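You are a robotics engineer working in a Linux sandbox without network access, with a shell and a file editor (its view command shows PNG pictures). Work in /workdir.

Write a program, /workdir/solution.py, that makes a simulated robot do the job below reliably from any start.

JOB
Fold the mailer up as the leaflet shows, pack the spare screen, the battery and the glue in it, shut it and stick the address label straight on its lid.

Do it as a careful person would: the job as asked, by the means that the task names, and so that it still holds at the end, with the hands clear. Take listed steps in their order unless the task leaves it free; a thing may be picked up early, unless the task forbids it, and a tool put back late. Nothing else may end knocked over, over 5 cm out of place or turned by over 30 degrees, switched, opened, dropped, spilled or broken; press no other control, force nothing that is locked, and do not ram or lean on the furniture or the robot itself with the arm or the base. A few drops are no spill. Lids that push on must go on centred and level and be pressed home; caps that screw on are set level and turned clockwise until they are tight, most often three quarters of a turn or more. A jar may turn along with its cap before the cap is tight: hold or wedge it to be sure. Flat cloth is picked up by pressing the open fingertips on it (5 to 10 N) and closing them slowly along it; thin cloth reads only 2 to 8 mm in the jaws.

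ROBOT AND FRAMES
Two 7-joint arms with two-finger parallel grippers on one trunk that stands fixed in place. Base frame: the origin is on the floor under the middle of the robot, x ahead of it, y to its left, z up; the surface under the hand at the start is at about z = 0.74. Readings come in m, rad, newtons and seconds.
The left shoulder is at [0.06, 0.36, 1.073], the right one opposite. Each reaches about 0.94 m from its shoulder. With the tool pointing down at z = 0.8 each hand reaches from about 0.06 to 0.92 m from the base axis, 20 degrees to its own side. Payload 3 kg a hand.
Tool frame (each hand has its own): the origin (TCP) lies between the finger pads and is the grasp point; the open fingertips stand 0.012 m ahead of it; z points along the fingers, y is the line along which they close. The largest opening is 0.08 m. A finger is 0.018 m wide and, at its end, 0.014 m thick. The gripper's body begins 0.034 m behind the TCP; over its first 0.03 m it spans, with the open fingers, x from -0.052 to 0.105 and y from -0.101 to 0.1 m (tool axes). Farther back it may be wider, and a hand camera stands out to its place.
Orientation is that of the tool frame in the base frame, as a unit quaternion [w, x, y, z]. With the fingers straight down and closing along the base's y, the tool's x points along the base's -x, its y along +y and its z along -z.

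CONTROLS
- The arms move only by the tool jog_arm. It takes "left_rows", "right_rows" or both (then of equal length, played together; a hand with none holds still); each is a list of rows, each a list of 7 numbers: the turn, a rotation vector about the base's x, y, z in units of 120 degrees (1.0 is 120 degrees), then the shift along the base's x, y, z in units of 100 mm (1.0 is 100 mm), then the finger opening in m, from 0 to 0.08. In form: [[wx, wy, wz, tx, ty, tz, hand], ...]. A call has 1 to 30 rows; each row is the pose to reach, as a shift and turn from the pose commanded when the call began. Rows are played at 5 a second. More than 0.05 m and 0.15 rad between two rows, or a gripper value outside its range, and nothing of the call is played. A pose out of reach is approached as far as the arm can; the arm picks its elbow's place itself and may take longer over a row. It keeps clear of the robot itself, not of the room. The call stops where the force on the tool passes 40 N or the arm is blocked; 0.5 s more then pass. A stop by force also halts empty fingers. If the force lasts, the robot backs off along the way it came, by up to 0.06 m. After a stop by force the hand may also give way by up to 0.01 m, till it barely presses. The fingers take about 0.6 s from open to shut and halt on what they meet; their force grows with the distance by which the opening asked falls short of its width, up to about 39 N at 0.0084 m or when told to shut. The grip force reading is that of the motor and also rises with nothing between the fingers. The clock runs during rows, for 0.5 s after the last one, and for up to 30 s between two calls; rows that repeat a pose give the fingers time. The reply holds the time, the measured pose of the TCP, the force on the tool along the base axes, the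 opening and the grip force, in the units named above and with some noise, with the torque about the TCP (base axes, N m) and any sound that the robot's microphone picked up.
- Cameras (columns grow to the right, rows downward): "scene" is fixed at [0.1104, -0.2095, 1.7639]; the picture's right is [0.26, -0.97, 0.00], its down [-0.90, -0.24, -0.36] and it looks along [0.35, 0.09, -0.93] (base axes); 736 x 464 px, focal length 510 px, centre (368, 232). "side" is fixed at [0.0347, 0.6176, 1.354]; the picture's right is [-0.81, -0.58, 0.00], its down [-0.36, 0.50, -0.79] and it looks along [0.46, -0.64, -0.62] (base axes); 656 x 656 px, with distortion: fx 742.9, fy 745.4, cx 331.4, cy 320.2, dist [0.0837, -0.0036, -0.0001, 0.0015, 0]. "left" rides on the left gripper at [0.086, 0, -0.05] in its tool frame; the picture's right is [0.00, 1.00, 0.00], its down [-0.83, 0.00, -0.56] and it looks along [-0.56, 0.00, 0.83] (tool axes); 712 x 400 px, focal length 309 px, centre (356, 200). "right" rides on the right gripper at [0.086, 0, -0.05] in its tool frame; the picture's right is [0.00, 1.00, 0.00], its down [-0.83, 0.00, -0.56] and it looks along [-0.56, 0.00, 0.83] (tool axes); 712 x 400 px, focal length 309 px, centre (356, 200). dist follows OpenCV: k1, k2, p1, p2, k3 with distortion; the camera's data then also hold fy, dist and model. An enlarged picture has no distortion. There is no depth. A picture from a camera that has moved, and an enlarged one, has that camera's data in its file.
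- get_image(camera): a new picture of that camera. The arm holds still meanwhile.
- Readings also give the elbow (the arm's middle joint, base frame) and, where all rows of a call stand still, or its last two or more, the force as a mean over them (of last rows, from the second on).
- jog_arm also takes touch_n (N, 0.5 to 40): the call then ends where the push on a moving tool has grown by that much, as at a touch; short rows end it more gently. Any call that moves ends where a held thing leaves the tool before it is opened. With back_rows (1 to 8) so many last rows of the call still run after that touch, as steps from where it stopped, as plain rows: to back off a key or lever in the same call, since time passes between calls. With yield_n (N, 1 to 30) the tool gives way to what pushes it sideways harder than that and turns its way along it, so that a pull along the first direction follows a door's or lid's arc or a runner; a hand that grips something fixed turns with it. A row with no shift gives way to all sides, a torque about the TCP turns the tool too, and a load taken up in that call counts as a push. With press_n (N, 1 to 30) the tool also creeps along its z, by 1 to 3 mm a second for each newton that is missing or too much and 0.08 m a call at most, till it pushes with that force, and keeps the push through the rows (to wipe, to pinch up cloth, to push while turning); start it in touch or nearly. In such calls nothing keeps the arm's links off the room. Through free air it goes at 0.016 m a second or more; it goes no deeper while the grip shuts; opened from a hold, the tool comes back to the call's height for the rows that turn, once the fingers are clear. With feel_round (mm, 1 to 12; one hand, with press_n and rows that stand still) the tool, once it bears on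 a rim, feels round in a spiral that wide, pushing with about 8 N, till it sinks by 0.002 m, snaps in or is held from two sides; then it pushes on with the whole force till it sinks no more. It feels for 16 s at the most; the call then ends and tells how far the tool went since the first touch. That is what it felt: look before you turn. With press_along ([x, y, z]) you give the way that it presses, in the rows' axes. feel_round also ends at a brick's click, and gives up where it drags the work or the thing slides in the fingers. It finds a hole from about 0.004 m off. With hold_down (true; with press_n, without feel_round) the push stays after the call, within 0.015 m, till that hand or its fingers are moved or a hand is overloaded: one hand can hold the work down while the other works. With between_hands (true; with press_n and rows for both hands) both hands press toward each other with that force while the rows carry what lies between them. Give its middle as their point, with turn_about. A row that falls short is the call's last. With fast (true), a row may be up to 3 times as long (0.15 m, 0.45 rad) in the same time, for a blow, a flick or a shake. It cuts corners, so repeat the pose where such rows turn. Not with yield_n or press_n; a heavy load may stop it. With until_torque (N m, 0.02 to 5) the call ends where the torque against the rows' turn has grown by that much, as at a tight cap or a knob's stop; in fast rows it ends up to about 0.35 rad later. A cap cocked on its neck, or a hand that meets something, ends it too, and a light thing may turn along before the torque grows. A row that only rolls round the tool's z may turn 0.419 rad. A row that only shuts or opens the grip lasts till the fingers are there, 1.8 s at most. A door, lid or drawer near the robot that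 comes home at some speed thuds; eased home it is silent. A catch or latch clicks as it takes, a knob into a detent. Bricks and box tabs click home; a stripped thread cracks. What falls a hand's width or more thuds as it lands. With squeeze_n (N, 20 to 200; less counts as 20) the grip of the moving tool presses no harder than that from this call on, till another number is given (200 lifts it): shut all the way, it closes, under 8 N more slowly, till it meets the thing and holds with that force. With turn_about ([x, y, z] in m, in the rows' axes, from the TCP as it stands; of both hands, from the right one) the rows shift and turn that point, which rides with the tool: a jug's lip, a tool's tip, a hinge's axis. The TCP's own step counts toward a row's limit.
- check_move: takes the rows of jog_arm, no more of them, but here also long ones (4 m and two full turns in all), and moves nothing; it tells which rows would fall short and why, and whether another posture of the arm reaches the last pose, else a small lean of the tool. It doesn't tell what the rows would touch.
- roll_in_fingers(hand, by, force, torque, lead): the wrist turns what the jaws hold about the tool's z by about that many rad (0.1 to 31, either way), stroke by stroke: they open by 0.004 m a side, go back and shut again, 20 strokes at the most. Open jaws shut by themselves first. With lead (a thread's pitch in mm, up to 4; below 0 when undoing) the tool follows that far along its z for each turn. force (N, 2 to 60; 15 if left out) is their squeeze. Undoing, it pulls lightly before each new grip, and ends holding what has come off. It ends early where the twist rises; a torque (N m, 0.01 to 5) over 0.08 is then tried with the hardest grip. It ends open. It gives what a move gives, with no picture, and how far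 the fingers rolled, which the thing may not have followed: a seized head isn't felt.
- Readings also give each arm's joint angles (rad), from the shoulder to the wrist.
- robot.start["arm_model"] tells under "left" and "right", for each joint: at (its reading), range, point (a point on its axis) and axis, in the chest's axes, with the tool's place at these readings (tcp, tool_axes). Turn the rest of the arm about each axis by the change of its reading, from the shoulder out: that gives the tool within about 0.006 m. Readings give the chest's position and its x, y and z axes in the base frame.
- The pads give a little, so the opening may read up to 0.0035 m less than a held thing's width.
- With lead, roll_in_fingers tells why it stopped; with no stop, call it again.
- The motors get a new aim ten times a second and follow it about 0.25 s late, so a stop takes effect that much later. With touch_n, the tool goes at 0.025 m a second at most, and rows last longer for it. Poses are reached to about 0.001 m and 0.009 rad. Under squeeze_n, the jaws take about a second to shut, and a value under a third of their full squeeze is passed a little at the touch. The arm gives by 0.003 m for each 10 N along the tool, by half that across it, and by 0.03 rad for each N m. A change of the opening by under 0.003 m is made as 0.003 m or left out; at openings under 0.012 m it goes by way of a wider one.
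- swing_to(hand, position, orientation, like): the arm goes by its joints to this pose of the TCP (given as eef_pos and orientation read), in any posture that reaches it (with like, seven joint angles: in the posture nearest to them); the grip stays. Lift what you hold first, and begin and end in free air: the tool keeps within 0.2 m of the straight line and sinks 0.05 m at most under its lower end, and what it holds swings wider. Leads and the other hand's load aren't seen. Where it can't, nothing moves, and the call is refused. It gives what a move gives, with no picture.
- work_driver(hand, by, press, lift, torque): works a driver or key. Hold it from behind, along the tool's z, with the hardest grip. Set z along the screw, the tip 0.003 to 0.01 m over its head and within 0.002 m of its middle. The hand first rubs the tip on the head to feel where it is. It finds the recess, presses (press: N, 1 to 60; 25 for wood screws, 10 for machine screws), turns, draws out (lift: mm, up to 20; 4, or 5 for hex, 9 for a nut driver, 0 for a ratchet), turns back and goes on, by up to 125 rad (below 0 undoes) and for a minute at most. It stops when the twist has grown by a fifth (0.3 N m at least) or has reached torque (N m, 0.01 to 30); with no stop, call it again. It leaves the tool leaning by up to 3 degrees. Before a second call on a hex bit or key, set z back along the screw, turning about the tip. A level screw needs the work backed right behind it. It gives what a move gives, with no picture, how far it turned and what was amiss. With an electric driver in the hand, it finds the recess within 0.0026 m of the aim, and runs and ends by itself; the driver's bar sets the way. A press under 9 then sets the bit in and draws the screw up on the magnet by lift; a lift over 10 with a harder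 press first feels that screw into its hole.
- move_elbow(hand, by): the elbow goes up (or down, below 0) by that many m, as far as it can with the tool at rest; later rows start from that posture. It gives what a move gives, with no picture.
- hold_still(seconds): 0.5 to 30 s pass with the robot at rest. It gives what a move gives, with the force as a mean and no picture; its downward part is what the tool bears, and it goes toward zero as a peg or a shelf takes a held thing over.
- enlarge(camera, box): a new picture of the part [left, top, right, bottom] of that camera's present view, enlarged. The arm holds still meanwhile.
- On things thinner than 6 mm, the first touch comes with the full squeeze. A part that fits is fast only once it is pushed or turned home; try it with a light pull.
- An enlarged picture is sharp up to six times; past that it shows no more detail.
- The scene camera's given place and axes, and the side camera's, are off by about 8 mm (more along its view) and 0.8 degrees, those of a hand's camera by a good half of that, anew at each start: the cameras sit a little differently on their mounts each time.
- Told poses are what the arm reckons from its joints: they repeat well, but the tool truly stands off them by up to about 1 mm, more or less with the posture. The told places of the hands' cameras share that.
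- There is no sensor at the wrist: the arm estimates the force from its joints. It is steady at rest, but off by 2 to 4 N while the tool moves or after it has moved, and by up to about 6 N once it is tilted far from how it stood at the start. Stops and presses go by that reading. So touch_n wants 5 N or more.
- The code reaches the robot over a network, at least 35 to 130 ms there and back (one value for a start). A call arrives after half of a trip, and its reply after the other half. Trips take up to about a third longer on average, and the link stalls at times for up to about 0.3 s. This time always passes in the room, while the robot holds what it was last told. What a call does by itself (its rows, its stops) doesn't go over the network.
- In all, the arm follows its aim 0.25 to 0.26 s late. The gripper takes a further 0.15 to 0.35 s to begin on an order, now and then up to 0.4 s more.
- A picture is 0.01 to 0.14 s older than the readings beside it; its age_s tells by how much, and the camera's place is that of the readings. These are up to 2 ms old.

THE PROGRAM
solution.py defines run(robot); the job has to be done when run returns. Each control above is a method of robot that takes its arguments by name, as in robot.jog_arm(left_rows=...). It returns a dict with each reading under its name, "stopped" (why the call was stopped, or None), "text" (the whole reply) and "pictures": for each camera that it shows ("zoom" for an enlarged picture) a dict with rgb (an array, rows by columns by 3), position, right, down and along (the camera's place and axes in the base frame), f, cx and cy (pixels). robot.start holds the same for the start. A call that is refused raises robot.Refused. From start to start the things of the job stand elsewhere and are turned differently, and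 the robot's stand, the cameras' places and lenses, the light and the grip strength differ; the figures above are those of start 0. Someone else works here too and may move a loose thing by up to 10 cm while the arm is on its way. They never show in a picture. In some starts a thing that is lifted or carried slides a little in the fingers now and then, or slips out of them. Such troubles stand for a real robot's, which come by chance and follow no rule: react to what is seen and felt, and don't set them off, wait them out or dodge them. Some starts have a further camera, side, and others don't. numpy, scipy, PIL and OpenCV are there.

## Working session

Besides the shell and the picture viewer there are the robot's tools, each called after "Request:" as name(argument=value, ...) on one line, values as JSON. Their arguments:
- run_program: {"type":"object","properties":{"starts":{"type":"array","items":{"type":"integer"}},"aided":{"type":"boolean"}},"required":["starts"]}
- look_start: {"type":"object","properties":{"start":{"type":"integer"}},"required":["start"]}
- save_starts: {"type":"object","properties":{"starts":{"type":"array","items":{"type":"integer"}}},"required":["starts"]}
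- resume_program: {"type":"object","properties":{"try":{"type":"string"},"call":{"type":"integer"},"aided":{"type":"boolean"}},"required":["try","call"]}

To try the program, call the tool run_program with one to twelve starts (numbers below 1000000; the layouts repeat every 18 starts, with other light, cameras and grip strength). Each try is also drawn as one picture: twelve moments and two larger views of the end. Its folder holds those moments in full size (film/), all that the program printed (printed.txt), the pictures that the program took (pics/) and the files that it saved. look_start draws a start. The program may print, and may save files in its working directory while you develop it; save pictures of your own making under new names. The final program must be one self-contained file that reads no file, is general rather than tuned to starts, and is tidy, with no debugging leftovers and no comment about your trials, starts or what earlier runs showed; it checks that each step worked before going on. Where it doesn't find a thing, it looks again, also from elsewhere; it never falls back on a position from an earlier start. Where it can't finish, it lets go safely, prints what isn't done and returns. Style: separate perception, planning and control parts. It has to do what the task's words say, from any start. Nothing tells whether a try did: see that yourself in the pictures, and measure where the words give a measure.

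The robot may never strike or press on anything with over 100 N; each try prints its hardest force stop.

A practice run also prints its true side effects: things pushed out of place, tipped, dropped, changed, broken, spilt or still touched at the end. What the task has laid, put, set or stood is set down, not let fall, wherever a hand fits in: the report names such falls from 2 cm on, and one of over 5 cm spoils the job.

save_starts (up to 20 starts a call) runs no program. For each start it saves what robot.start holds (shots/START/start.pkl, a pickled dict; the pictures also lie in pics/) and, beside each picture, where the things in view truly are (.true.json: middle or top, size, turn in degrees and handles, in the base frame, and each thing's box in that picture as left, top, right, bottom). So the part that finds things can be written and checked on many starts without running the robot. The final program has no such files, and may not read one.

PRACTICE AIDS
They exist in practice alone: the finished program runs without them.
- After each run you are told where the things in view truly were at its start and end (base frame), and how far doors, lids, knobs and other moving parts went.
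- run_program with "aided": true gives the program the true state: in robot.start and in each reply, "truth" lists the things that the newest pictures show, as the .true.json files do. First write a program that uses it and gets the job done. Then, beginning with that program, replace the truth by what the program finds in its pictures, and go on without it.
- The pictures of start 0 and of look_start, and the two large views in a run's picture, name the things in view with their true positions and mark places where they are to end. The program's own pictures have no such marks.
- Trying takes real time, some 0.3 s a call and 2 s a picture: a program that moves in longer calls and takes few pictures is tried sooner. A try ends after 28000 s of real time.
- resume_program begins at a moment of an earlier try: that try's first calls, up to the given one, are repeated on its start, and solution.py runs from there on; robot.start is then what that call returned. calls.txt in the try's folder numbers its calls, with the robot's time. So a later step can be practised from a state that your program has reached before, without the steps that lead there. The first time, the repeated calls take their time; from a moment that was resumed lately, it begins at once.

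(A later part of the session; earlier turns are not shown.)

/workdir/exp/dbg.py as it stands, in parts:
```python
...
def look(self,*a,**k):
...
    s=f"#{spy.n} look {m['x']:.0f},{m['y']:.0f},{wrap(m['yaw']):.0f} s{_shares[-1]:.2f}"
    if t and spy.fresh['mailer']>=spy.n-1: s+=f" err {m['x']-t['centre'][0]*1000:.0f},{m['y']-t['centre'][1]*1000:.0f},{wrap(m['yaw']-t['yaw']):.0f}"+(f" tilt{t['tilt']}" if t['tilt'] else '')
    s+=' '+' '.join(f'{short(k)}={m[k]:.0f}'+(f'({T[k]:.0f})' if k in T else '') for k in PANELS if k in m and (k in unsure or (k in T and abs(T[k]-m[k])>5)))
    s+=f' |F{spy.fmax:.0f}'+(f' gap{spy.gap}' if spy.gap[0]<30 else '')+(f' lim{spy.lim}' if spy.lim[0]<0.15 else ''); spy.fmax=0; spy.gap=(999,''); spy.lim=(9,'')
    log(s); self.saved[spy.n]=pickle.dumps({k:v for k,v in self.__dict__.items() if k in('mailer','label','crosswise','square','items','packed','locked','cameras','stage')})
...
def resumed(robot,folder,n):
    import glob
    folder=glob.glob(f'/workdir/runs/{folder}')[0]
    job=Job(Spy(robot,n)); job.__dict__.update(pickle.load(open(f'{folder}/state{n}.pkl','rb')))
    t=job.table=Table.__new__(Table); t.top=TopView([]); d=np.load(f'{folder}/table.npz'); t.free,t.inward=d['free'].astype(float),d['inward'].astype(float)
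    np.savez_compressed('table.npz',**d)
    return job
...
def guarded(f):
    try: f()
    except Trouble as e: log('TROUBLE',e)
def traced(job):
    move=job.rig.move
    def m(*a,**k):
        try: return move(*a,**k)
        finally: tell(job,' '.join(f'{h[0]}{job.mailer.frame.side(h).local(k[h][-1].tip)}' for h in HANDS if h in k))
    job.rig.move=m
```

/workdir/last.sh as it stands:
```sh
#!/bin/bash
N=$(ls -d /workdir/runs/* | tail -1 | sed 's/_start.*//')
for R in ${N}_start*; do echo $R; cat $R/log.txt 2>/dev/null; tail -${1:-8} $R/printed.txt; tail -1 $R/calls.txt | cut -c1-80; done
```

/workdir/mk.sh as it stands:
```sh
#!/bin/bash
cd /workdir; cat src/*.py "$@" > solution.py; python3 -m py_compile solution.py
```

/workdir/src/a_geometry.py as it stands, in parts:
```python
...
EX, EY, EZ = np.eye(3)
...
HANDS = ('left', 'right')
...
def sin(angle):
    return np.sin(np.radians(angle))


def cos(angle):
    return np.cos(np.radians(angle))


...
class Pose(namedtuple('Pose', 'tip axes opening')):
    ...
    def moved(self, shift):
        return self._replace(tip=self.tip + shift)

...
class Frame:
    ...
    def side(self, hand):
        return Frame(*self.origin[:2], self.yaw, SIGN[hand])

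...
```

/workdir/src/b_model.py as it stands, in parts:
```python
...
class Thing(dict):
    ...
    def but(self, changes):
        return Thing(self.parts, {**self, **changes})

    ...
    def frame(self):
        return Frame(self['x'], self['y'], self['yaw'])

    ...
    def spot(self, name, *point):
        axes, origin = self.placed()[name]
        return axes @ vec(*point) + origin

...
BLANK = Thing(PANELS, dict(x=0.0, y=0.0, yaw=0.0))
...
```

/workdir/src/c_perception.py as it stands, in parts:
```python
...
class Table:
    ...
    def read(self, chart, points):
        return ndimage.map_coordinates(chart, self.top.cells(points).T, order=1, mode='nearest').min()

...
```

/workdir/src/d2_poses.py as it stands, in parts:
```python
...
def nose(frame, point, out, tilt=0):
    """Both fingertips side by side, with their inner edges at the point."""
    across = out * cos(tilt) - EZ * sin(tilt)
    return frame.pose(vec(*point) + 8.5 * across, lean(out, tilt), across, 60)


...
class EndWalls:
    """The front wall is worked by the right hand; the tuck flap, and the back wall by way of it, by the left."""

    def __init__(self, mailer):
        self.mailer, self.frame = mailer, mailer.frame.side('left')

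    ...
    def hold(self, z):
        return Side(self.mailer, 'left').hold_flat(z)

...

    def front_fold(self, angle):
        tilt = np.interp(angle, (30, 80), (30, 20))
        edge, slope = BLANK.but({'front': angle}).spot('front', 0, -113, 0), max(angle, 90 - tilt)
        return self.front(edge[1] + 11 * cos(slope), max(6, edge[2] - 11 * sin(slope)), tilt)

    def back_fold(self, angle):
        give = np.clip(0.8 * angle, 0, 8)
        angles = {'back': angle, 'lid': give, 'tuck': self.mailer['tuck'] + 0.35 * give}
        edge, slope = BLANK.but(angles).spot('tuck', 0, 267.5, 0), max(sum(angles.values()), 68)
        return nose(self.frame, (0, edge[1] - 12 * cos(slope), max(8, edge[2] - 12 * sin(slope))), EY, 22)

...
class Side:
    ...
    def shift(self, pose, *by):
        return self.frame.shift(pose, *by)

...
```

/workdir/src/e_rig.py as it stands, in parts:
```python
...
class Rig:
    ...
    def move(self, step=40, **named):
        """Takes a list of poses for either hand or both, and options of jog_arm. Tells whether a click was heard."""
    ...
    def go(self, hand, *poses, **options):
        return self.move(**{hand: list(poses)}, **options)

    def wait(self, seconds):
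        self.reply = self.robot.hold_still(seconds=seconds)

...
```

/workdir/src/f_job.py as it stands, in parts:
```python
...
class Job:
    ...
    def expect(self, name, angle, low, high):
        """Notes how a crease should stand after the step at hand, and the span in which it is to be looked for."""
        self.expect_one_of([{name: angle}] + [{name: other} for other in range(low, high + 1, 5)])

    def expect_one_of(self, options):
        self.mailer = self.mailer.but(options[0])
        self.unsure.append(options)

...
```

```bash
cd /workdir; cat src/d1_layout.py exp/dbg.py lds.py; ls runs | tail -8; ls dev
```

```text
# ======================================================================================================
# Planning: where to work
# ======================================================================================================

SHOULDERS = {'left': vec(60, 360, 333), 'right': vec(60, -360, 333)}
OUTWARD = {'left': EY, 'right': -EY}
HAND_OUTLINE = np.array([(0, 103, 0), (0, -103, 0), (20, 60, 0), (20, -60, 0), (-20, 60, 0), (-20, -60, 0),
                         (105, 22, 0), (105, -22, 0), (-55, 22, 0), (-55, -22, 0)])


def area(*rectangles):
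    return {str(bounds): Part(rectangle(*bounds), 0) for bounds in rectangles}


# The front and back walls are raised with the blank lying crosswise, so that each hand has one end of it on its
# own side; the rest is done with the front wall toward the robot. These areas hold the blank and the hands.
CROSSWISE_AREA = area((-230, 230, -55, 55), (-135, 135, -240, 270), (-60, 110, 270, 370))
SQUARE_AREA = area((-375, 375, -45, 30), (-290, 290, -110, 110), (-220, 220, 0, 190), (-130, 130, 0, 280))


def reach_margin(hand, pose):
    """How far the wrist is from being too near the shoulder or too far from it."""
    span = norm(pose.tip - 219 * pose.axes[:, 2] - SHOULDERS[hand])
    return min(span - 315, 775 - span)


def hand_room(table, pose):
    return table.room(pose.tip + HAND_OUTLINE @ pose.axes.T)


def work_places(table):
    """The two places of the mailer, as the areas that the work takes up there."""
    def best(parts, yaw, footing, wish):
        turned = Thing(parts, dict(x=0, y=0, yaw=yaw))
        outline, footing = turned.outline(), turned.frame.point([footing])

        def cost(place):
            place = vec(*place, 0)
            return (10 * max(0, 20 - table.room(outline + place)) + 20 * max(0, -table.support(footing + place))
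                    + norm(place - wish))

        x, y = min(itertools.product(range(390, 680, 10), range(-120, 220, 10)), key=cost)
        return turned.but(dict(x=x, y=y))

    return best(CROSSWISE_AREA, 0, (-195, 0, 0), vec(470, -30, 0)), best(SQUARE_AREA, -90, (0, -75, 0), vec(470, 20, 0))


def offset_from(mailer, place):
    """How far the mailer is from a place; a degree counts as 3 mm."""
    return max(norm(mailer.frame.origin - place.frame.origin), 3 * abs(wrap(mailer['yaw'] - place['yaw'])))


def plan_route(mailer, place, table):
    """Frames that lead to a place: a shift to where there is room to turn, the turn and another shift."""
    start, goal = mailer.frame, place.frame
    outline = start.local(mailer.outline())[::2]
    change = wrap(goal.yaw - start.yaw)

    def route(via, change):
        stops = [vec(*start.origin[:2], start.yaw), vec(*via, start.yaw), vec(*via, start.yaw + change),
                 vec(*goal.origin[:2], start.yaw + change)]
        return [start] + [Frame(*values) for a, b in zip(stops, stops[1:])
                          for values in np.linspace(a, b, int(norm((b - a) * (1, 1, 3)) / 15) + 2)[1:]]

    def cost(frames):
        crowding = sum(max(0, 20 - table.room(frame.point(outline))) for frame in frames)
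        overhang = sum(max(0, 60 - table.support(frame.point([(0, 30, 0)]))) for frame in frames)
        return crowding + overhang + 3 * len(frames)

    vias = [start.origin[:2]] + [goal.origin[:2] + (x, y) for x in range(-120, 91, 30) for y in range(-90, 151, 30)]
    return min((route(via, change) for via in vias), key=cost)


# The flat blank is carried between two closed hands, each with its fingertips in an inside corner of the outline.
CORNER_PAIRS = [((130 * s, 50.5), (-130 * s, -50.5)) for s in (1, -1)] + [((73 * s, 208.5), (-130 * s, -50.5)) for s in (1, -1)]


def corner_pose(frame, corner, camera, z=1.7, gap=0.7):
    half = vec(9, 13.3) if camera[0] else vec(13.3, 9)
    return frame.pose((*(corner + np.sign(corner) * (half + gap)), z), EZ, camera, 0)


def plan_corner_grip(route, table):
    """The corner and the camera's side for each hand that last for the longest part of the route, and its length."""
    def margins(hand, corner, camera, other):
        for frame in route:
            pose = corner_pose(frame, corner, camera)
            apart = unit(frame.point((*corner, 0)) - frame.point((*other, 0)))
            yield min(reach_margin(hand, pose), hand_room(table, pose) - 5, table.support([pose.tip]) - 15,
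                      (apart @ OUTWARD[hand] - cos(52)) * 300, (pose.axes[:, 0] @ OUTWARD[hand] - cos(100)) * 300)

    options = {(hand, corner, other, tuple(camera)): np.minimum.accumulate(list(margins(hand, corner, camera, other)))
               for pair in CORNER_PAIRS for corner, other in (pair, pair[::-1]) for hand in HANDS
               for camera in (EX, EY, -EX, -EY)}
    grips = [(left, right) for left in options for right in options
             if (left[0], right[0]) == HANDS and left[1:3] == right[2:0:-1]]
    for slack in (0, 10, 25, 50):
        def merit(grip):
            margin = np.minimum(options[grip[0]], options[grip[1]])
            return (margin > -slack).sum(), np.minimum(margin, 40).mean()

        grip = max(grips, key=merit)
        if merit(grip)[0] >= min(5, len(route)):
            return {hand: (corner, vec(*camera)) for hand, corner, _, camera in grip}, merit(grip)[0]
    raise Trouble('no way to get hold of the blank')


def finger_spots(item, offset=0):
    return item.frame.point([(offset + x, y, 0) for x in (-10, 10) for y in (-58, -42, 42, 58)])


def plan_parking(item, others, busy, table):
    """A place for an item that is clear of the busy areas and from which it can be taken again."""
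    chart, neighbours = table.distance_from(busy), table.distance_from(others)
    gripped = np.vstack([other.frame.point([(x, y, 0) for x in range(-60, 61, 20) for y in (-58, 58)]) for other in others])

    def cost(place):
        outline, frame = place.outline(), place.frame
        pose = frame.pose((0, 0, 10), EZ, EX, 0)
        spots = np.vstack([finger_spots(place, offset) for offset in (-50, 0, 50)])
        margins = (table.read(chart, outline) - 20, table.support(outline) - 12, table.room(outline) - 50,
                   reach_margin('left', pose) - 25, table.read(neighbours, np.vstack([outline, spots])) - 8,
                   np.linalg.norm(gripped[:, None] - outline, axis=2).min() - 10)
        return -20 * sum(min(0, margin) for margin in margins) + norm(frame.origin - item.frame.origin) / 4 - place['y']

    return min((item.but(dict(x=x, y=y, yaw=yaw)) for x in range(300, 821, 20) for y in range(200, 661, 20)
                for yaw in (0, 90)), key=cost)


# ---------------- development only
import builtins, pickle, time, sys
np.set_printoptions(precision=0, suppress=True, linewidth=200)
_log=open('log.txt','w',buffering=1)
def log(*a): builtins.print(*a,file=_log)
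_NAMES={'front wall':'front','back wall':'back','lid':'lid','tuck flap':'tuck'}
for _s in HANDS:
    for _a,_b in (('front ear','front ear'),('back ear','back ear'),('outer wall','wall'),('wall top','rim'),('inner wall','lining'),('lid wing','wing')): _NAMES[f'{_s} {_a}']=f'{_s} {_b}'
def short(n): return {'front':'F','back':'B','lid':'LID','tuck':'T'}.get(n) or n[0].upper()+{'front ear':'fe','back ear':'be','wall':'ow','rim':'top','lining':'iw','wing':'wing'}[n.split(' ',1)[1]]
def arm_balls(model,q,side):
    R=np.eye(3); t=np.zeros(3); P=[]; Ax=[]
    for p,a,d in zip(np.array(model['point']),np.array(model['axis']),np.array(q)-model['at']):
        P.append(R@p+t); Ax.append(R@a); Rj=turn(a,np.degrees(d)); t=t+R@(p-Rj@p); R=R@Rj
    tcp=R@np.array(model['tcp'])+t; up=unit(P[6]-tcp); w=P[5]; f=Ax[4]*np.sign(Ax[4]@(P[3]-w)); s=-Ax[5]*side
    caps={'elbow':(P[3]-Ax[3]*0.06,P[3]+Ax[3]*0.06,0.06),'fore':(w+f*0.36,w+f*0.2,0.06),'blade':(w+f*0.2+s*0.06,w+s*0.085,0.042),'l6':(w+s*0.05,w-s*0.0,0.055),'l7':(tcp+up*0.11,tcp+up*0.25,0.047)}
    out={k:(np.linspace(a,b,9),r) for k,(a,b,r) in caps.items()}
    y=R@np.array(model['tool_axes'])[1]; out['hand']=(np.linspace(tcp+up*0.07-y*0.075,tcp+up*0.07+y*0.075,9),0.03)
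    return out
class Spy:
    """counts calls, keeps the newest truth, notes forces, joint limits and the gap between the arms"""
    def __init__(s,robot,n=0):
        s.robot=robot; s.start=robot.start; s.Refused=robot.Refused; s.n=n; s.T={}; s.fresh={}; s.fmax=0; s.gap=(999,''); s.lim=(9,''); s.last=robot.start
        s.arms=robot.start.get('arm_model') or pickle.load(open('/workdir/shots/0/start.pkl','rb'))['arm_model']
    def __getattr__(s,name):
        def call(**k):
            r=getattr(s.robot,name)(**k); s.n+=1
            for t in r.get('truth',[]): s.T[t['name']]=t; s.fresh[t['name']]=s.n
            if r.get('stopped'): log(f'  #{s.n} STOP',r['stopped'][:130])
            if name!='check_move' and 'out of reach' in r['text']: log(f'  #{s.n}',[l[:200] for l in r['text'].split('\n') if 'reach' in l])
            for l in r['text'].split('\n'):
                if 'heard' in l: log(f'  #{s.n}',l[:80])
            if 'left_eef_pos' in r:
                s.last=r; s.fmax=max(s.fmax,*[norm(r[h+'_contact_force']) for h in HANDS])
                a,b=(arm_balls(s.arms[h],r[h+'_joint angles'],g) for h,g in (('left',1),('right',-1)))
                s.gap=min(s.gap,*[(round(1000*(np.linalg.norm(A[:,None]-B,axis=2).min()-ra-rb)),f'{i}/{j}#{s.n}') for i,(A,ra) in a.items() for j,(B,rb) in b.items()])
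                for h in HANDS:
                    q=np.array(r[h+'_joint angles']); lo,hi=np.array(s.arms[h]['range']).T; m=np.minimum(q-lo,hi-q); s.lim=min(s.lim,(round(float(m.min()),2),f'{h[0]}q{m.argmin()+1}#{s.n}'))
            if TRACE and name in('jog_arm','hold_still'): log(f'    #{s.n}',*[f'{h[0]}F{np.array(r[h+"_contact_force"])}o{r[h+"_opening"]*1000:.0f}' for h in HANDS],s.angles(s.n))
            return r
        return call
    def true(s,since): return {_NAMES[n[7:]]:t['now'] for n,t in s.T.items() if 'now' in t and s.fresh[n]>=since}
    def angles(s,since): return ' '.join(f'{short(k)}={v:.0f}' for k,v in s.true(since).items() if abs(v)>1.5)
TRACE=False
_look=Job.look; _track=track; _shares=[]
def track(*a,**k):
    r=_track(*a,**k); _shares.append(r[1]); return r
def look(self,*a,**k):
    choices=list(self.unsure); unsure={n for o in choices for d in o for n in d}; before=self.mailer; _look(self,*a,**k); spy=self.rig.robot; m=self.mailer; T=spy.true(spy.n-1); t=spy.T.get('mailer')
    s=f"#{spy.n} look {m['x']:.0f},{m['y']:.0f},{wrap(m['yaw']):.0f} s{_shares[-1]:.2f}"
    if t and spy.fresh['mailer']>=spy.n-1: s+=f" err {m['x']-t['centre'][0]*1000:.0f},{m['y']-t['centre'][1]*1000:.0f},{wrap(m['yaw']-t['yaw']):.0f}"+(f" tilt{t['tilt']}" if t['tilt'] else '')
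    s+=' '+' '.join(f'{short(k)}={m[k]:.0f}'+(f'({T[k]:.0f})' if k in T else '') for k in PANELS if k in m and (k in unsure or (k in T and abs(T[k]-m[k])>5)))
    s+=f' |F{spy.fmax:.0f}'+(f' gap{spy.gap}' if spy.gap[0]<30 else '')+(f' lim{spy.lim}' if spy.lim[0]<0.15 else ''); spy.fmax=0; spy.gap=(999,''); spy.lim=(9,'')
    log(s); self.saved[spy.n]=pickle.dumps({k:v for k,v in self.__dict__.items() if k in('mailer','label','crosswise','square','items','packed','locked','cameras','stage')})
    open(f'state{spy.n}.pkl','wb').write(self.saved[spy.n]); pickle.dump((before,choices,T,t),open(f'truth{spy.n}.pkl','wb'))
Job.look=look; Job.saved={}
def _announce(name):
    f=getattr(Job,name)
    def g(self,*a,**k):
        log(f'#{self.rig.robot.n} {name}',*[x for x in a if isinstance(x,(str,int))]); return f(self,*a,**k)
    setattr(Job,name,g)
for _n in list(Job.__dict__):
    if _n.split('_')[0] in('crease','raise','carry','fold','lock','set','bend','pack','shut','stick','press','peel'): _announce(_n)
_survey=Job.survey
def survey(self):
    _survey(self); T=self.rig.robot.T
    e=lambda b,n,p: vec(b['x']-T[n]['centre'][0]*1000,b['y']-T[n]['centre'][1]*1000,wrap(b['yaw']-T[n]['yaw'],p)) if n in T else ''
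    log('survey',e(self.mailer,'mailer',360),*[e(i,n,180) for n,i in self.items.items()],e(self.label,'address label',360),'places',*[(p['x'],p['y'],round(self.table.room(p.outline()))) for p in (self.crosswise,self.square)])
    t=self.table; np.savez_compressed('table.npz',free=t.free.astype('f2'),inward=t.inward.astype('f2'))
Job.survey=survey
import types
_m=sys.modules.setdefault('jobmod',types.ModuleType('jobmod'))
for _c in (Thing,Part,Camera): _c.__module__='jobmod'; setattr(_m,_c.__name__,_c)
_run=run
def run(robot): guarded(lambda: _run(Spy(robot)))
RESUME=None
def resumed(robot,folder,n):
    import glob
    folder=glob.glob(f'/workdir/runs/{folder}')[0]
    job=Job(Spy(robot,n)); job.__dict__.update(pickle.load(open(f'{folder}/state{n}.pkl','rb')))
    t=job.table=Table.__new__(Table); t.top=TopView([]); d=np.load(f'{folder}/table.npz'); t.free,t.inward=d['free'].astype(float),d['inward'].astype(float)
    np.savez_compressed('table.npz',**d)
    return job
def tell(job,tag=''):
    rig=job.rig; spy=rig.robot; f=job.mailer.frame; t=spy.T['mailer']
    log(f'#{spy.n}',tag,*[f'{h[0]}e{f.local(rig.measured(h).tip)-f.local(rig.aim[h].tip)}F{f.axes.T@rig.force(h)}' for h in HANDS if norm(rig.force(h))>3.5],
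        f"box{f.local(np.array(t['centre'])*1000-(0,0,740))}y{wrap(t['yaw']-f.yaw):.0f}t{t['tilt']}",spy.angles(spy.n),f'gap{spy.gap}' if spy.gap[0]<40 else ''); spy.gap=(999,'')
def guarded(f):
    try: f()
    except Trouble as e: log('TROUBLE',e)
def traced(job):
    move=job.rig.move
    def m(*a,**k):
        try: return move(*a,**k)
        finally: tell(job,' '.join(f'{h[0]}{job.mailer.frame.side(h).local(k[h][-1].tip)}' for h in HANDS if h in k))
    job.rig.move=m
import sys,os,pickle,glob,types
cwd=os.getcwd(); os.chdir('/tmp/w')
src=''.join(open(f).read() for f in sorted(glob.glob('/workdir/src/*.py')))+open('/workdir/exp/dbg.py').read()
exec(compile(src,'all','exec'),globals()); os.chdir(cwd)
098_start14
099_start14
100_start14
101_start14
102_start14
103_start14
104_start14
105_start14
e1.py
e10.py
e11.py
e12.py
e13.py
e14.py
e15.py
e16.py
e17.py
e18.py
e2.py
e3.py
e4.py
e5.py
e6.py
e7.py
e8.py
e9.py
lib0.py
model.py
w1.py
w10.py
w11.py
w12.py
w13.py
w14.py
w2.py
w3.py
w4.py
w5.py
w6.py
w7.py
w8.py
w9.py
x1.py
x2.py
x3.py
x4.py
x5.py
y0.py
y1.py
y2.py
z1.py
z2.py
z3.py
z4.py
z5.py
z6.py
z7.py
z8.py
z9.py
```

```bash
cd /workdir; cat runs/105_start14/log.txt; ls runs/105_start14 runs/105_start14/film; cat runs/104_start14/log.txt | head -50
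```

```text
#71 raise_front
#72 l[186.  -0.  10.] r[-22. -85.  28.] box[-0.  0.  2.]y0t0 F=17 
#73 l[186.  -0.  -3.] le[0. 0. 8.]F[-0.  6. 26.] box[-0.  0.  2.]y0t0 F=17 
#74 r[-22.   7.  65.] le[0. 0. 8.]F[ 0.  5. 26.] re[ 1. -1.  1.]F[-0. -5.  2.] box[-0.  2.  2.]y1t0 F=108 
#76 r[-22. -51.  57.] le[0. 0. 8.]F[-0.  5. 26.] box[-0.  2.  2.]y0t0 F=63 
#77 l[186.  -0.  62.] r[-22. -51. 117.] box[-0.  2.  2.]y0t0 F=63 
#78 l[  7. 215. 300.] r[   7. -135.  300.] box[-0.  2.  2.]y0t0 T=14 F=63 
#80 look 570,21,-2 s0.71 err 1,-1,0 F=64(63) |F27
#80 fold_back
#81 l[  0. 285.   5.] r[-186.   -0.   10.] le[-0.  0. -0.]F[-2.  2.  1.] box[-1.  1.  2.]y-0t0 T=14 F=63 
#82 r[-186.   -0.   -3.] le[-0.  0.  0.]F[-2.  2.  1.] re[ 0. -0.  8.]F[-3. -6. 21.] box[-1.  1.  2.]y-0t0 T=14 F=63 
#83 l[  0. -66. 161.] le[-0. -0.  1.]F[-2.  2.  3.] re[ 0. -0.  8.]F[-3. -5. 21.] box[-1. -0.  2.]y-0t0 T=19 F=63 LID=12 
#84 l[-0. 24. 43.] le[-0.  1.  1.]F[-3.  1.  4.] re[ 0. -0.  8.]F[-2. -5. 22.] box[-1. -0.  1.]y-0t0 F=63 LID=3 B=127 
#84 press_wall_down left back
#85 l[-0. 10. 27.] le[0. 3. 5.]F[-6.  9. 14.] re[ 1. -0.  8.]F[-2. -4. 20.] box[-1. -1.  1.]y-0t0 F=63 LID=3 B=142 Lbe=-10 Rbe=-10 
#87 l[-0.  6. 20.] le[0. 3. 8.]F[-9.  9. 19.] re[1. 0. 8.]F[-2. -4. 20.] box[-1. -1.  1.]y-0t0 F=63 LID=3 B=148 Lbe=-26 Rbe=-26 
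#89 l[ 0.  4. 13.] le[1. 3. 9.]F[-7.  7. 21.] re[1. 0. 8.]F[-2. -4. 20.] box[-1. -1.  1.]y-0t0 F=57 LID=2 B=155 Lbe=-51 Rbe=-51 
#91 l[ -0.  60. 202.] le[-0.  0. -0.]F[-3.  2.  2.] re[1. 1. 8.]F[-2. -4. 21.] box[-1. -1.  2.]y-0t0 T=13 LID=4 B=98 Lbe=-39 
#92 l[ -0. 120. 242.] r[-186.   -0.   62.] box[-1. -1.  2.]y-0t0 T=13 LID=4 B=98 Lbe=-39 
#93 l[  6. 215. 300.] r[   6. -135.  300.] box[-1. -1.  2.]y-0t0 T=13 F=51 LID=4 B=98 Lbe=-39 Rbe=-39 
#95 look 570,20,-2 s0.55 err 1,0,-0 F=65(51) B=99(98) LID=4(4) Lbe=-40(-39) Rbe=-41(-39) |F24
#95 fold_front
#96 l[186.  -0.  10.] r[ -0. -91.  41.] box[-0. 13.  4.]y0t3 F=41 LID=4 B=96 Lbe=-39 
#97 l[186.  -0.  -3.] le[-0.  0.  8.]F[-3.  4. 25.] box[-0. 13.  2.]y0t0 F=40 LID=4 B=96 Lbe=-39 
  #98 STOP stopped in row 14 (right hand): the force on the tool passed its limit at 40 N (the readings are from after the stop); the command
#98 r[ -0. -19.  37.] le[0. 0. 8.]F[-1.  0.  5.] re[0. 0. 0.]F[-1. -4.  2.] box[-3. 50.  1.]y9t0 F=77 LID=4 B=93 Lbe=-39 
TROUBLE a move was stopped: stopped in row 14 (right hand): the force on the tool passed its limit at 40 N (the readings are from after the stop); the commanded pose is now the measured one
runs/105_start14:
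calls.txt
film
film.png
log.txt
pics
printed.txt
solution.py
state80.pkl
state95.pkl
table.npz
truth80.pkl
truth95.pkl

runs/105_start14/film:
00_131s.png
01_141s.png
02_141s.png
03_150s.png
04_162s.png
05_171s.png
06_171s.png
07_182s.png
08_196s.png
09_207s.png
10_207s.png
11_216s.png
#73  re[-1.  0.  6.]F[-2. -6. 17.] box[-0.  0.  2.]y0t0 T=14 F=17 
#74 30 le[ 0.  1. -0.]F[-1.  3.  2.] re[-1.  0.  6.]F[-2. -6. 17.] box[-0. -1.  2.]y0t0 T=26 LID=16 B=21 
#75 80 re[-0.  0.  6.]F[-2. -5. 17.] box[-0. -1.  2.]y0t0 T=21 LID=14 B=75 
#76 118 re[-0.  0.  6.]F[-1. -5. 17.] box[-0. -1.  2.]y-1t0 T=18 F=17 LID=11 
#77 slid le[ 0.  2. -0.]F[-2.  3.  1.] re[-0.  1.  6.]F[-2. -4. 17.] box[-0. -1.  2.]y0t0 F=17 LID=3 B=129 
#78 140 le[0. 2. 1.]F[-3.  4.  4.] re[-0.  1.  6.]F[-1. -4. 17.] box[-0. -1.  1.]y-1t0 F=17 LID=3 B=137 Lbe=-2 Rbe=-2 
#79  le[1. 1. 0.]F[-3.  3.  3.] re[-0.  1.  6.]F[-1. -4. 16.] box[-0. -1.  1.]y-1t0 F=17 LID=3 B=138 Lbe=-5 Rbe=-5 
#80 150 le[1. 3. 5.]F[-5.  7. 12.] re[-0.  1.  6.]F[-1. -4. 16.] box[-0. -2.  1.]y-1t0 F=17 LID=3 B=143 Lbe=-12 Rbe=-12 
#81  le[1. 1. 3.]F[-4.  5.  9.] re[-0.  1.  6.]F[-1. -4. 16.] box[-0. -2.  1.]y-1t0 F=17 LID=3 B=146 Lbe=-22 Rbe=-22 
#82 160 le[1. 4. 8.]F[-9. 12. 22.] re[-0.  1.  6.]F[-0. -4. 16.] box[-0. -2.  1.]y-1t0 F=17 LID=3 B=150 Lbe=-28 Rbe=-28 
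#83  le[1. 1. 4.]F[-3.  5. 10.] re[-0.  1.  6.]F[-1. -4. 16.] box[-0. -2.  1.]y-1t0 F=17 LID=3 B=155 Lbe=-53 Rbe=-53 
#84 168 le[1. 1. 7.]F[-7.  8. 21.] re[-0.  1.  6.]F[-0. -3. 16.] box[-0. -2.  1.]y-1t0 F=17 LID=3 B=159 Lbe=-65 Rbe=-65 
#85  le[1. 1. 7.]F[-6.  6. 19.] re[-0.  1.  6.]F[-0. -4. 16.] box[-0. -2.  1.]y-1t0 F=17 LID=3 B=161 Lbe=-74 Rbe=-74 
#86 174 le[ 1.  2. 12.]F[-8.  8. 28.] re[-0.  1.  6.]F[-0. -3. 16.] box[-0. -2.  1.]y-1t0 F=17 LID=3 B=162 Lbe=-76 Rbe=-76 
#87  le[ 1.  2. 11.]F[-8.  8. 29.] re[0. 1. 6.]F[-0. -3. 16.] box[-0. -2.  1.]y-1t0 F=17 LID=3 B=162 Lbe=-78 Rbe=-78 
#88  le[ 1.  2. 11.]F[-8.  8. 28.] re[0. 1. 6.]F[ 0. -3. 16.] box[-0. -3.  1.]y-1t0 F=17 LID=3 B=162 Lbe=-78 Rbe=-78 
#89 rel re[0. 1. 6.]F[-0. -3. 16.] box[-0. -2.  2.]y-1t0 T=13 LID=4 B=101 Lbe=-45 
#93 look 570,18,-3 s0.71 err 1,-0,-0 B=103(101) Lbe=-46(-45) Rbe=-46(-45) |F31 lim(0.14, 'rq7#74')
#95  le[0. 0. 6.]F[-2.  3. 18.] box[-1.  0.  2.]y0t0 F=17 B=100 Lbe=-45 
#96 40 le[0. 0. 6.]F[-1.  2. 18.] re[-0. -2.  1.]F[ 0. -5. -1.] box[-1.  2.  5.]y1t1 F=36 LID=4 B=100 Lbe=-45 
#97 90 le[1. 1. 6.]F[ 1.  3. 17.] re[-0. -2.  0.]F[ 0. -5.  2.] box[-3. 10. 34.]y3t12 F=70 LID=4 B=100 Lbe=-45 Liw=6 Ltop=5 
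#98 135 le[1. 1. 6.]F[ 0.  4. 18.] re[ 2. -2.  1.]F[ 2. -5. -0.] box[ 1. 32. 12.]y9t5 F=109 LID=4 B=99 Lbe=-45 Low=2 
#99 150 le[1. 1. 6.]F[-0.  4. 18.] re[ 2. -2.  2.]F[ 2. -6.  2.] box[ 1. 32.  2.]y9t0 F=125 LID=4 B=99 Lbe=-45 
#100  le[1. 1. 6.]F[-0.  4. 18.] re[ 2. -1.  2.]F[ 2. -5.  2.] box[ 1. 32.  2.]y9t0 F=126 LID=4 B=99 Lbe=-45 
#101 160 le[1. 1. 6.]F[ 0.  4. 18.] re[1. 0. 5.]F[-1. -1.  8.] box[ 1. 32.  1.]y9t0 F=137 LID=4 Rfe=-2 Lfe=-2 B=99 Lbe=-45 
#102  le[1. 1. 6.]F[ 0.  4. 18.] re[1. 0. 5.]F[-1. -1.  8.] box[ 1. 32.  1.]y9t0 F=138 LID=4 Rfe=-4 Lfe=-4 B=99 Lbe=-45 
#103 168 le[1. 1. 6.]F[ 1.  4. 18.] re[ 1. -0.  9.]F[-3. -4. 20.] box[ 1. 32.  1.]y9t0 F=142 LID=4 Rfe=-8 Lfe=-8 B=99 Lbe=-45 
#104  le[1. 1. 6.]F[ 0.  4. 18.] re[0. 1. 8.]F[-2. -1. 17.] box[ 1. 32.  1.]y9t0 F=144 LID=4 Rfe=-17 Lfe=-17 B=99 Lbe=-45 
#105 174 le[1. 1. 6.]F[ 0.  5. 18.] re[ 1.  1. 11.]F[-3. -0. 25.] box[ 1. 32.  1.]y9t0 F=146 LID=4 Rfe=-20 Lfe=-20 B=99 Lbe=-45 
#106  le[1. 1. 6.]F[ 1.  4. 17.] re[ 0.  1. 10.]F[-2.  0. 22.] box[ 1. 32.  1.]y9t0 F=149 LID=4 Rfe=-28 Lfe=-28 B=99 Lbe=-45 
#107  le[1. 1. 6.]F[ 1.  4. 18.] re[ 0.  1. 10.]F[-2.  1. 22.] box[ 1. 32.  1.]y9t0 F=149 LID=4 Rfe=-29 Lfe=-29 B=99 Lbe=-45 
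#108  le[1. 1. 6.]F[ 0.  4. 18.] box[ 1. 32.  2.]y9t0 F=89 LID=4 Rfe=-13 Lfe=-13 B=99 Lbe=-45 
#112 look 574,49,6 s0.64 err 2,1,-0 F=112(89) Lfe=-24(-13) Rfe=-29(-13) |F25 lim(0.12, 'lq7#97')
```

```bash
cd /workdir; python3 - <<'E'
import re
p='src/d2_poses.py'; s=open(p).read()
old=s[s.index("    def front_fold(self, angle):"):s.index("    def back_fold(self, angle):")]
new='''    def front_fold(self, angle):
        """Nearly upright while the wall is low, so as not to lift the mailer by it."""
        tilt = np.interp(angle, (70, 115), (8, 28))
        edge, slope = BLANK.but({'front': angle}).spot('front', 0, -113, 0), max(angle, 90 - tilt)
        return nose(self.frame, (self.PUSH_X, edge[1] + 10 * cos(slope), max(5, edge[2] - 10 * sin(slope))), -EY, tilt)

'''
s=s.replace(old,new).replace('''    def __init__(self, mailer):
        self.mailer, self.frame = mailer, mailer.frame.side('left')''','''    PUSH_X = 0

    def __init__(self, mailer):
        self.mailer, self.frame = mailer, mailer.frame.side('left')''')
open(p,'w').write(s)
E
cat > exp/t1.py <<'E'
def main(robot):
    job=resumed(robot,'104_start14',93); rig=job.rig; traced(job)
    plan=EndWalls(job.mailer)
    start=job.mailer['front']-3
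    outside=plan.frame.shift(plan.front_fold(start),0,-12,0)
    rig.move(left=[plan.hold(260), plan.hold(8)], right=[outside.moved(100 * EZ), outside])
    rig.go('left', plan.hold(-5), step=3)
    for a,b in ((start,40),(40,65),(65,90),(90,115),(115,135)):
        rig.go('right',*map(plan.front_fold,np.linspace(a,b,5)))
    job.expect('front', 97, 50, 110)
    job.expect_one_of([{f'{side} front ear': -angle for side in HANDS} for angle in (38, 20, 0)])
    for angle, seconds in ((150, 3), (158, 3), (166, 12)):
        rig.go('right', plan.front_fold(angle), step=2)
        rig.wait(seconds)
    rig.go('right', *[plan.front_fold(angle) for angle in range(155, 70, -10)])
    rig.move(left=[plan.hold(60)], right=[rig.aim['right'].moved(60 * EZ)])
    job.look()
def run(robot): guarded(lambda: main(robot))
E
./mk.sh exp/dbg.py exp/t1.py
```

```text
(no output)
```

Request:
resume_program(try="104_start14", call=93, aided=true)

```text
start 14: the program ran to its end; ended at 247 s after 19 calls; force stops 0; side effects: none; picture: runs/106_start14/film.png
truly, at the start (base frame, m): mailer middle [0.449, 0.106, 0.741], turned -86.0 degrees; spare screen middle [0.583, 0.398, 0.748], turned -55.0 degrees; mailer inside top [0.453, 0.106, 0.743], turned -86.0 degrees; battery middle [0.48, 0.523, 0.748], turned -6.0 degrees; glue middle [0.7, 0.265, 0.749], turned -145.0 degrees; address label middle [0.588, -0.326, 0.815], turned -82.0 degrees; mailer left inner wall middle [0.435, 0.297, 0.741], turned to -0.0 degrees (shut 90.0, open 0.0); label feeder middle [0.628, -0.32, 0.777], turned -82.0 degrees; mailer right lid wing middle [0.616, 0.017, 0.741], turned to 0.0 degrees (shut 90.0, open 0.0); mailer left wall top middle [0.437, 0.262, 0.741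], turned to -0.0 degrees (shut 90.0, open 0.0); mailer right back ear middle [0.536, 0.005, 0.741], turned to 0.0 degrees (shut 90.0, open 0.0); mailer left outer wall middle [0.44, 0.226, 0.741], turned to -0.0 degrees (shut 90.0, open 0.0); mailer right inner wall middle [0.463, -0.086, 0.741], turned to -0.0 degrees (shut 90.0, open 0.0); mailer left back ear middle [0.521, 0.217, 0.741], turned to 0.0 degrees (shut 90.0, open 0.0); mailer right wall top middle [0.46, -0.051, 0.741], turned to -0.0 degrees (shut 90.0, open 0.0); mailer right outer wall middle [0.457, -0.015, 0.741], turned to -0.0 degrees (shut 90.0, open 0.0)
truly, at the end (base frame, m): mailer middle [0.569, 0.02, 0.741], turned -2.0 degrees; spare screen middle [0.58, 0.66, 0.748], turned 0.0 degrees; mailer inside top [0.569, 0.024, 0.743], turned -2.0 degrees; battery middle [0.48, 0.523, 0.748], turned -6.0 degrees; glue middle [0.442, 0.66, 0.749], turned 0.0 degrees; address label middle [0.588, -0.326, 0.815], turned -82.0 degrees; mailer tuck flap middle [0.569, 0.023, 0.923], turned to 13.1 degrees (shut 90.0, open 0.0); mailer lid middle [0.57, 0.047, 0.852], turned to 3.6 degrees (shut 90.0, open 0.0); mailer right lid wing middle [0.671, 0.043, 0.851], turned to 0.0 degrees (shut 90.0, open 0.0); mailer left lid wing middle [0.469, 0.05, 0.851], turned to 0.5 degrees (shut 90.0, open 0.0); mailer front wall middle [0.567, -0.025, 0.773], turned to 96.6 degrees (shut 90.0, open 0.0); mailer right front ear middle [0.668, -0.043, 0.774], turned to -41.5 degrees (shut 90.0, open 0.0); mailer left front ear middle [0.466, -0.035, 0.774], turned to -41.5 degrees (shut 90.0, open 0.0); mailer back wall middle [0.571, 0.064, 0.774], turned to 100.1 degrees (shut 90.0, open 0.0); mailer left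 back ear middle [0.471, 0.082, 0.775], turned to -44.8 degrees (shut 90.0, open 0.0); mailer right back ear middle [0.671, 0.075, 0.775], turned to -44.8 degrees (shut 90.0, open 0.0)
truly, parts that move: mailer left inner wall turns from 90 (shut) to 0 (open) degrees: -0 at the start, -0 to 0.6 on the way, 0.1 at the end; mailer right lid wing turns from 90 (shut) to 0 (open) degrees: 0 at the start, 0 to 0 on the way, 0 at the end; mailer left wall top turns from 90 (shut) to 0 (open) degrees: -0 at the start, -0.3 to 0.2 on the way, -0.1 at the end; mailer right back ear turns from 90 (shut) to 0 (open) degrees: 0 at the start, -78.1 to 0 on the way, -44.8 at the end; mailer left outer wall turns from 90 (shut) to 0 (open) degrees: -0 at the start, -0.5 to 0.3 on the way, 0 at the end; mailer right inner wall turns from 90 (shut) to 0 (open) degrees: -0 at the start, -0 to -0 on the way, -0 at the end; mailer left back ear turns from 90 (shut) to 0 (open) degrees: 0 at the start, -78.1 to 0.3 on the way, -44.8 at the end; mailer right wall top turns from 90 (shut) to 0 (open) degrees: -0 at the start, -0 to -0 on the way, -0 at the end
```

```bash
cd /workdir; ./last.sh 3
```

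```text
/workdir/runs/106_start14
#95 l[186.  -0.  10.] r[  -0. -130.    6.] box[-1.  0.  2.]y0t0 F=17 B=101 Lbe=-45 
#96 l[186.  -0.  -3.] le[-0.  1.  8.]F[-3.  5. 24.] box[-1.  0.  2.]y0t0 F=17 B=101 Lbe=-45 
#97 r[  -0. -106.   30.] le[0. 1. 8.]F[-3.  4. 24.] re[ 0. -1. -1.]F[-1. -4. -0.] box[-1.  1.  4.]y1t1 LID=4 F=37 B=100 Lbe=-45 
#98 r[  0. -84.  48.] le[0. 2. 8.]F[-3.  4. 24.] re[ 0. -1. -1.]F[ 1. -4.  1.] box[-1.  2.  2.]y1t0 LID=4 F=63 B=100 Lbe=-45 
#99 r[  0. -59.  53.] le[0. 2. 8.]F[-3.  5. 25.] re[-1. -0. -0.]F[-3. -5. -1.] box[-1.  2.  2.]y1t0 LID=4 F=88 B=100 Lbe=-45 
#100 r[ -0. -35.  47.] le[0. 1. 8.]F[-3.  4. 24.] re[-0. -0.  1.]F[ 0. -3.  2.] box[-1.  2.  1.]y1t0 LID=4 F=113 B=100 Lbe=-45 
#101 r[ -0. -19.  37.] le[0. 1. 8.]F[-3.  4. 25.] re[-0. -0.  1.]F[-2. -3.  2.] box[-1.  2.  1.]y1t0 LID=4 F=134 B=100 Lbe=-45 
#102 r[ -0. -10.  26.] le[0. 1. 8.]F[-2.  3. 23.] re[ 0. -2.  5.]F[-4. -9. 14.] box[-1.  2.  1.]y1t0 LID=4 F=143 Rfe=-10 Lfe=-10 B=100 Lbe=-45 Rbe=-45 
#104 r[ 0. -7. 19.] le[0. 1. 8.]F[-1.  4. 23.] re[ 0. -2.  7.]F[ -5. -10.  19.] box[-0.  2.  1.]y1t0 LID=4 F=148 Rfe=-25 Lfe=-25 B=100 Lbe=-45 Rbe=-45 
#106 r[-0. -4. 12.] le[0. 1. 8.]F[-1.  4. 23.] re[ 0. -2. 10.]F[ -7. -10.  24.] box[-0.  3.  1.]y1t0 LID=4 F=154 Rfe=-46 Lfe=-46 B=100 Lbe=-45 Rbe=-45 
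#108 r[  0. -74.  52.] le[1. 1. 8.]F[-2.  5. 24.] box[-0.  3.  2.]y1t0 LID=4 F=97 Rfe=-42 Lfe=-42 B=100 Lbe=-45 
#109 l[186.  -0.  62.] r[  0. -74. 112.] box[-1.  2.  1.]y1t0 T=13 LID=4 F=97 Rfe=-42 Lfe=-42 Lbe=-45 
#110 l[ 10. 215. 300.] r[  10. -135.  300.] box[-1.  2.  1.]y1t0 T=13 LID=4 F=97 Rfe=-42 Lfe=-42 B=100 Lbe=-45 Rbe=-45 
#112 look 570,21,-2 s0.68 err 1,1,-0 F=96(97) Lfe=-41(-42) Rfe=-42(-42) |F27 lim(0.12, 'lq7#100')
112 246.6 s get_image
```

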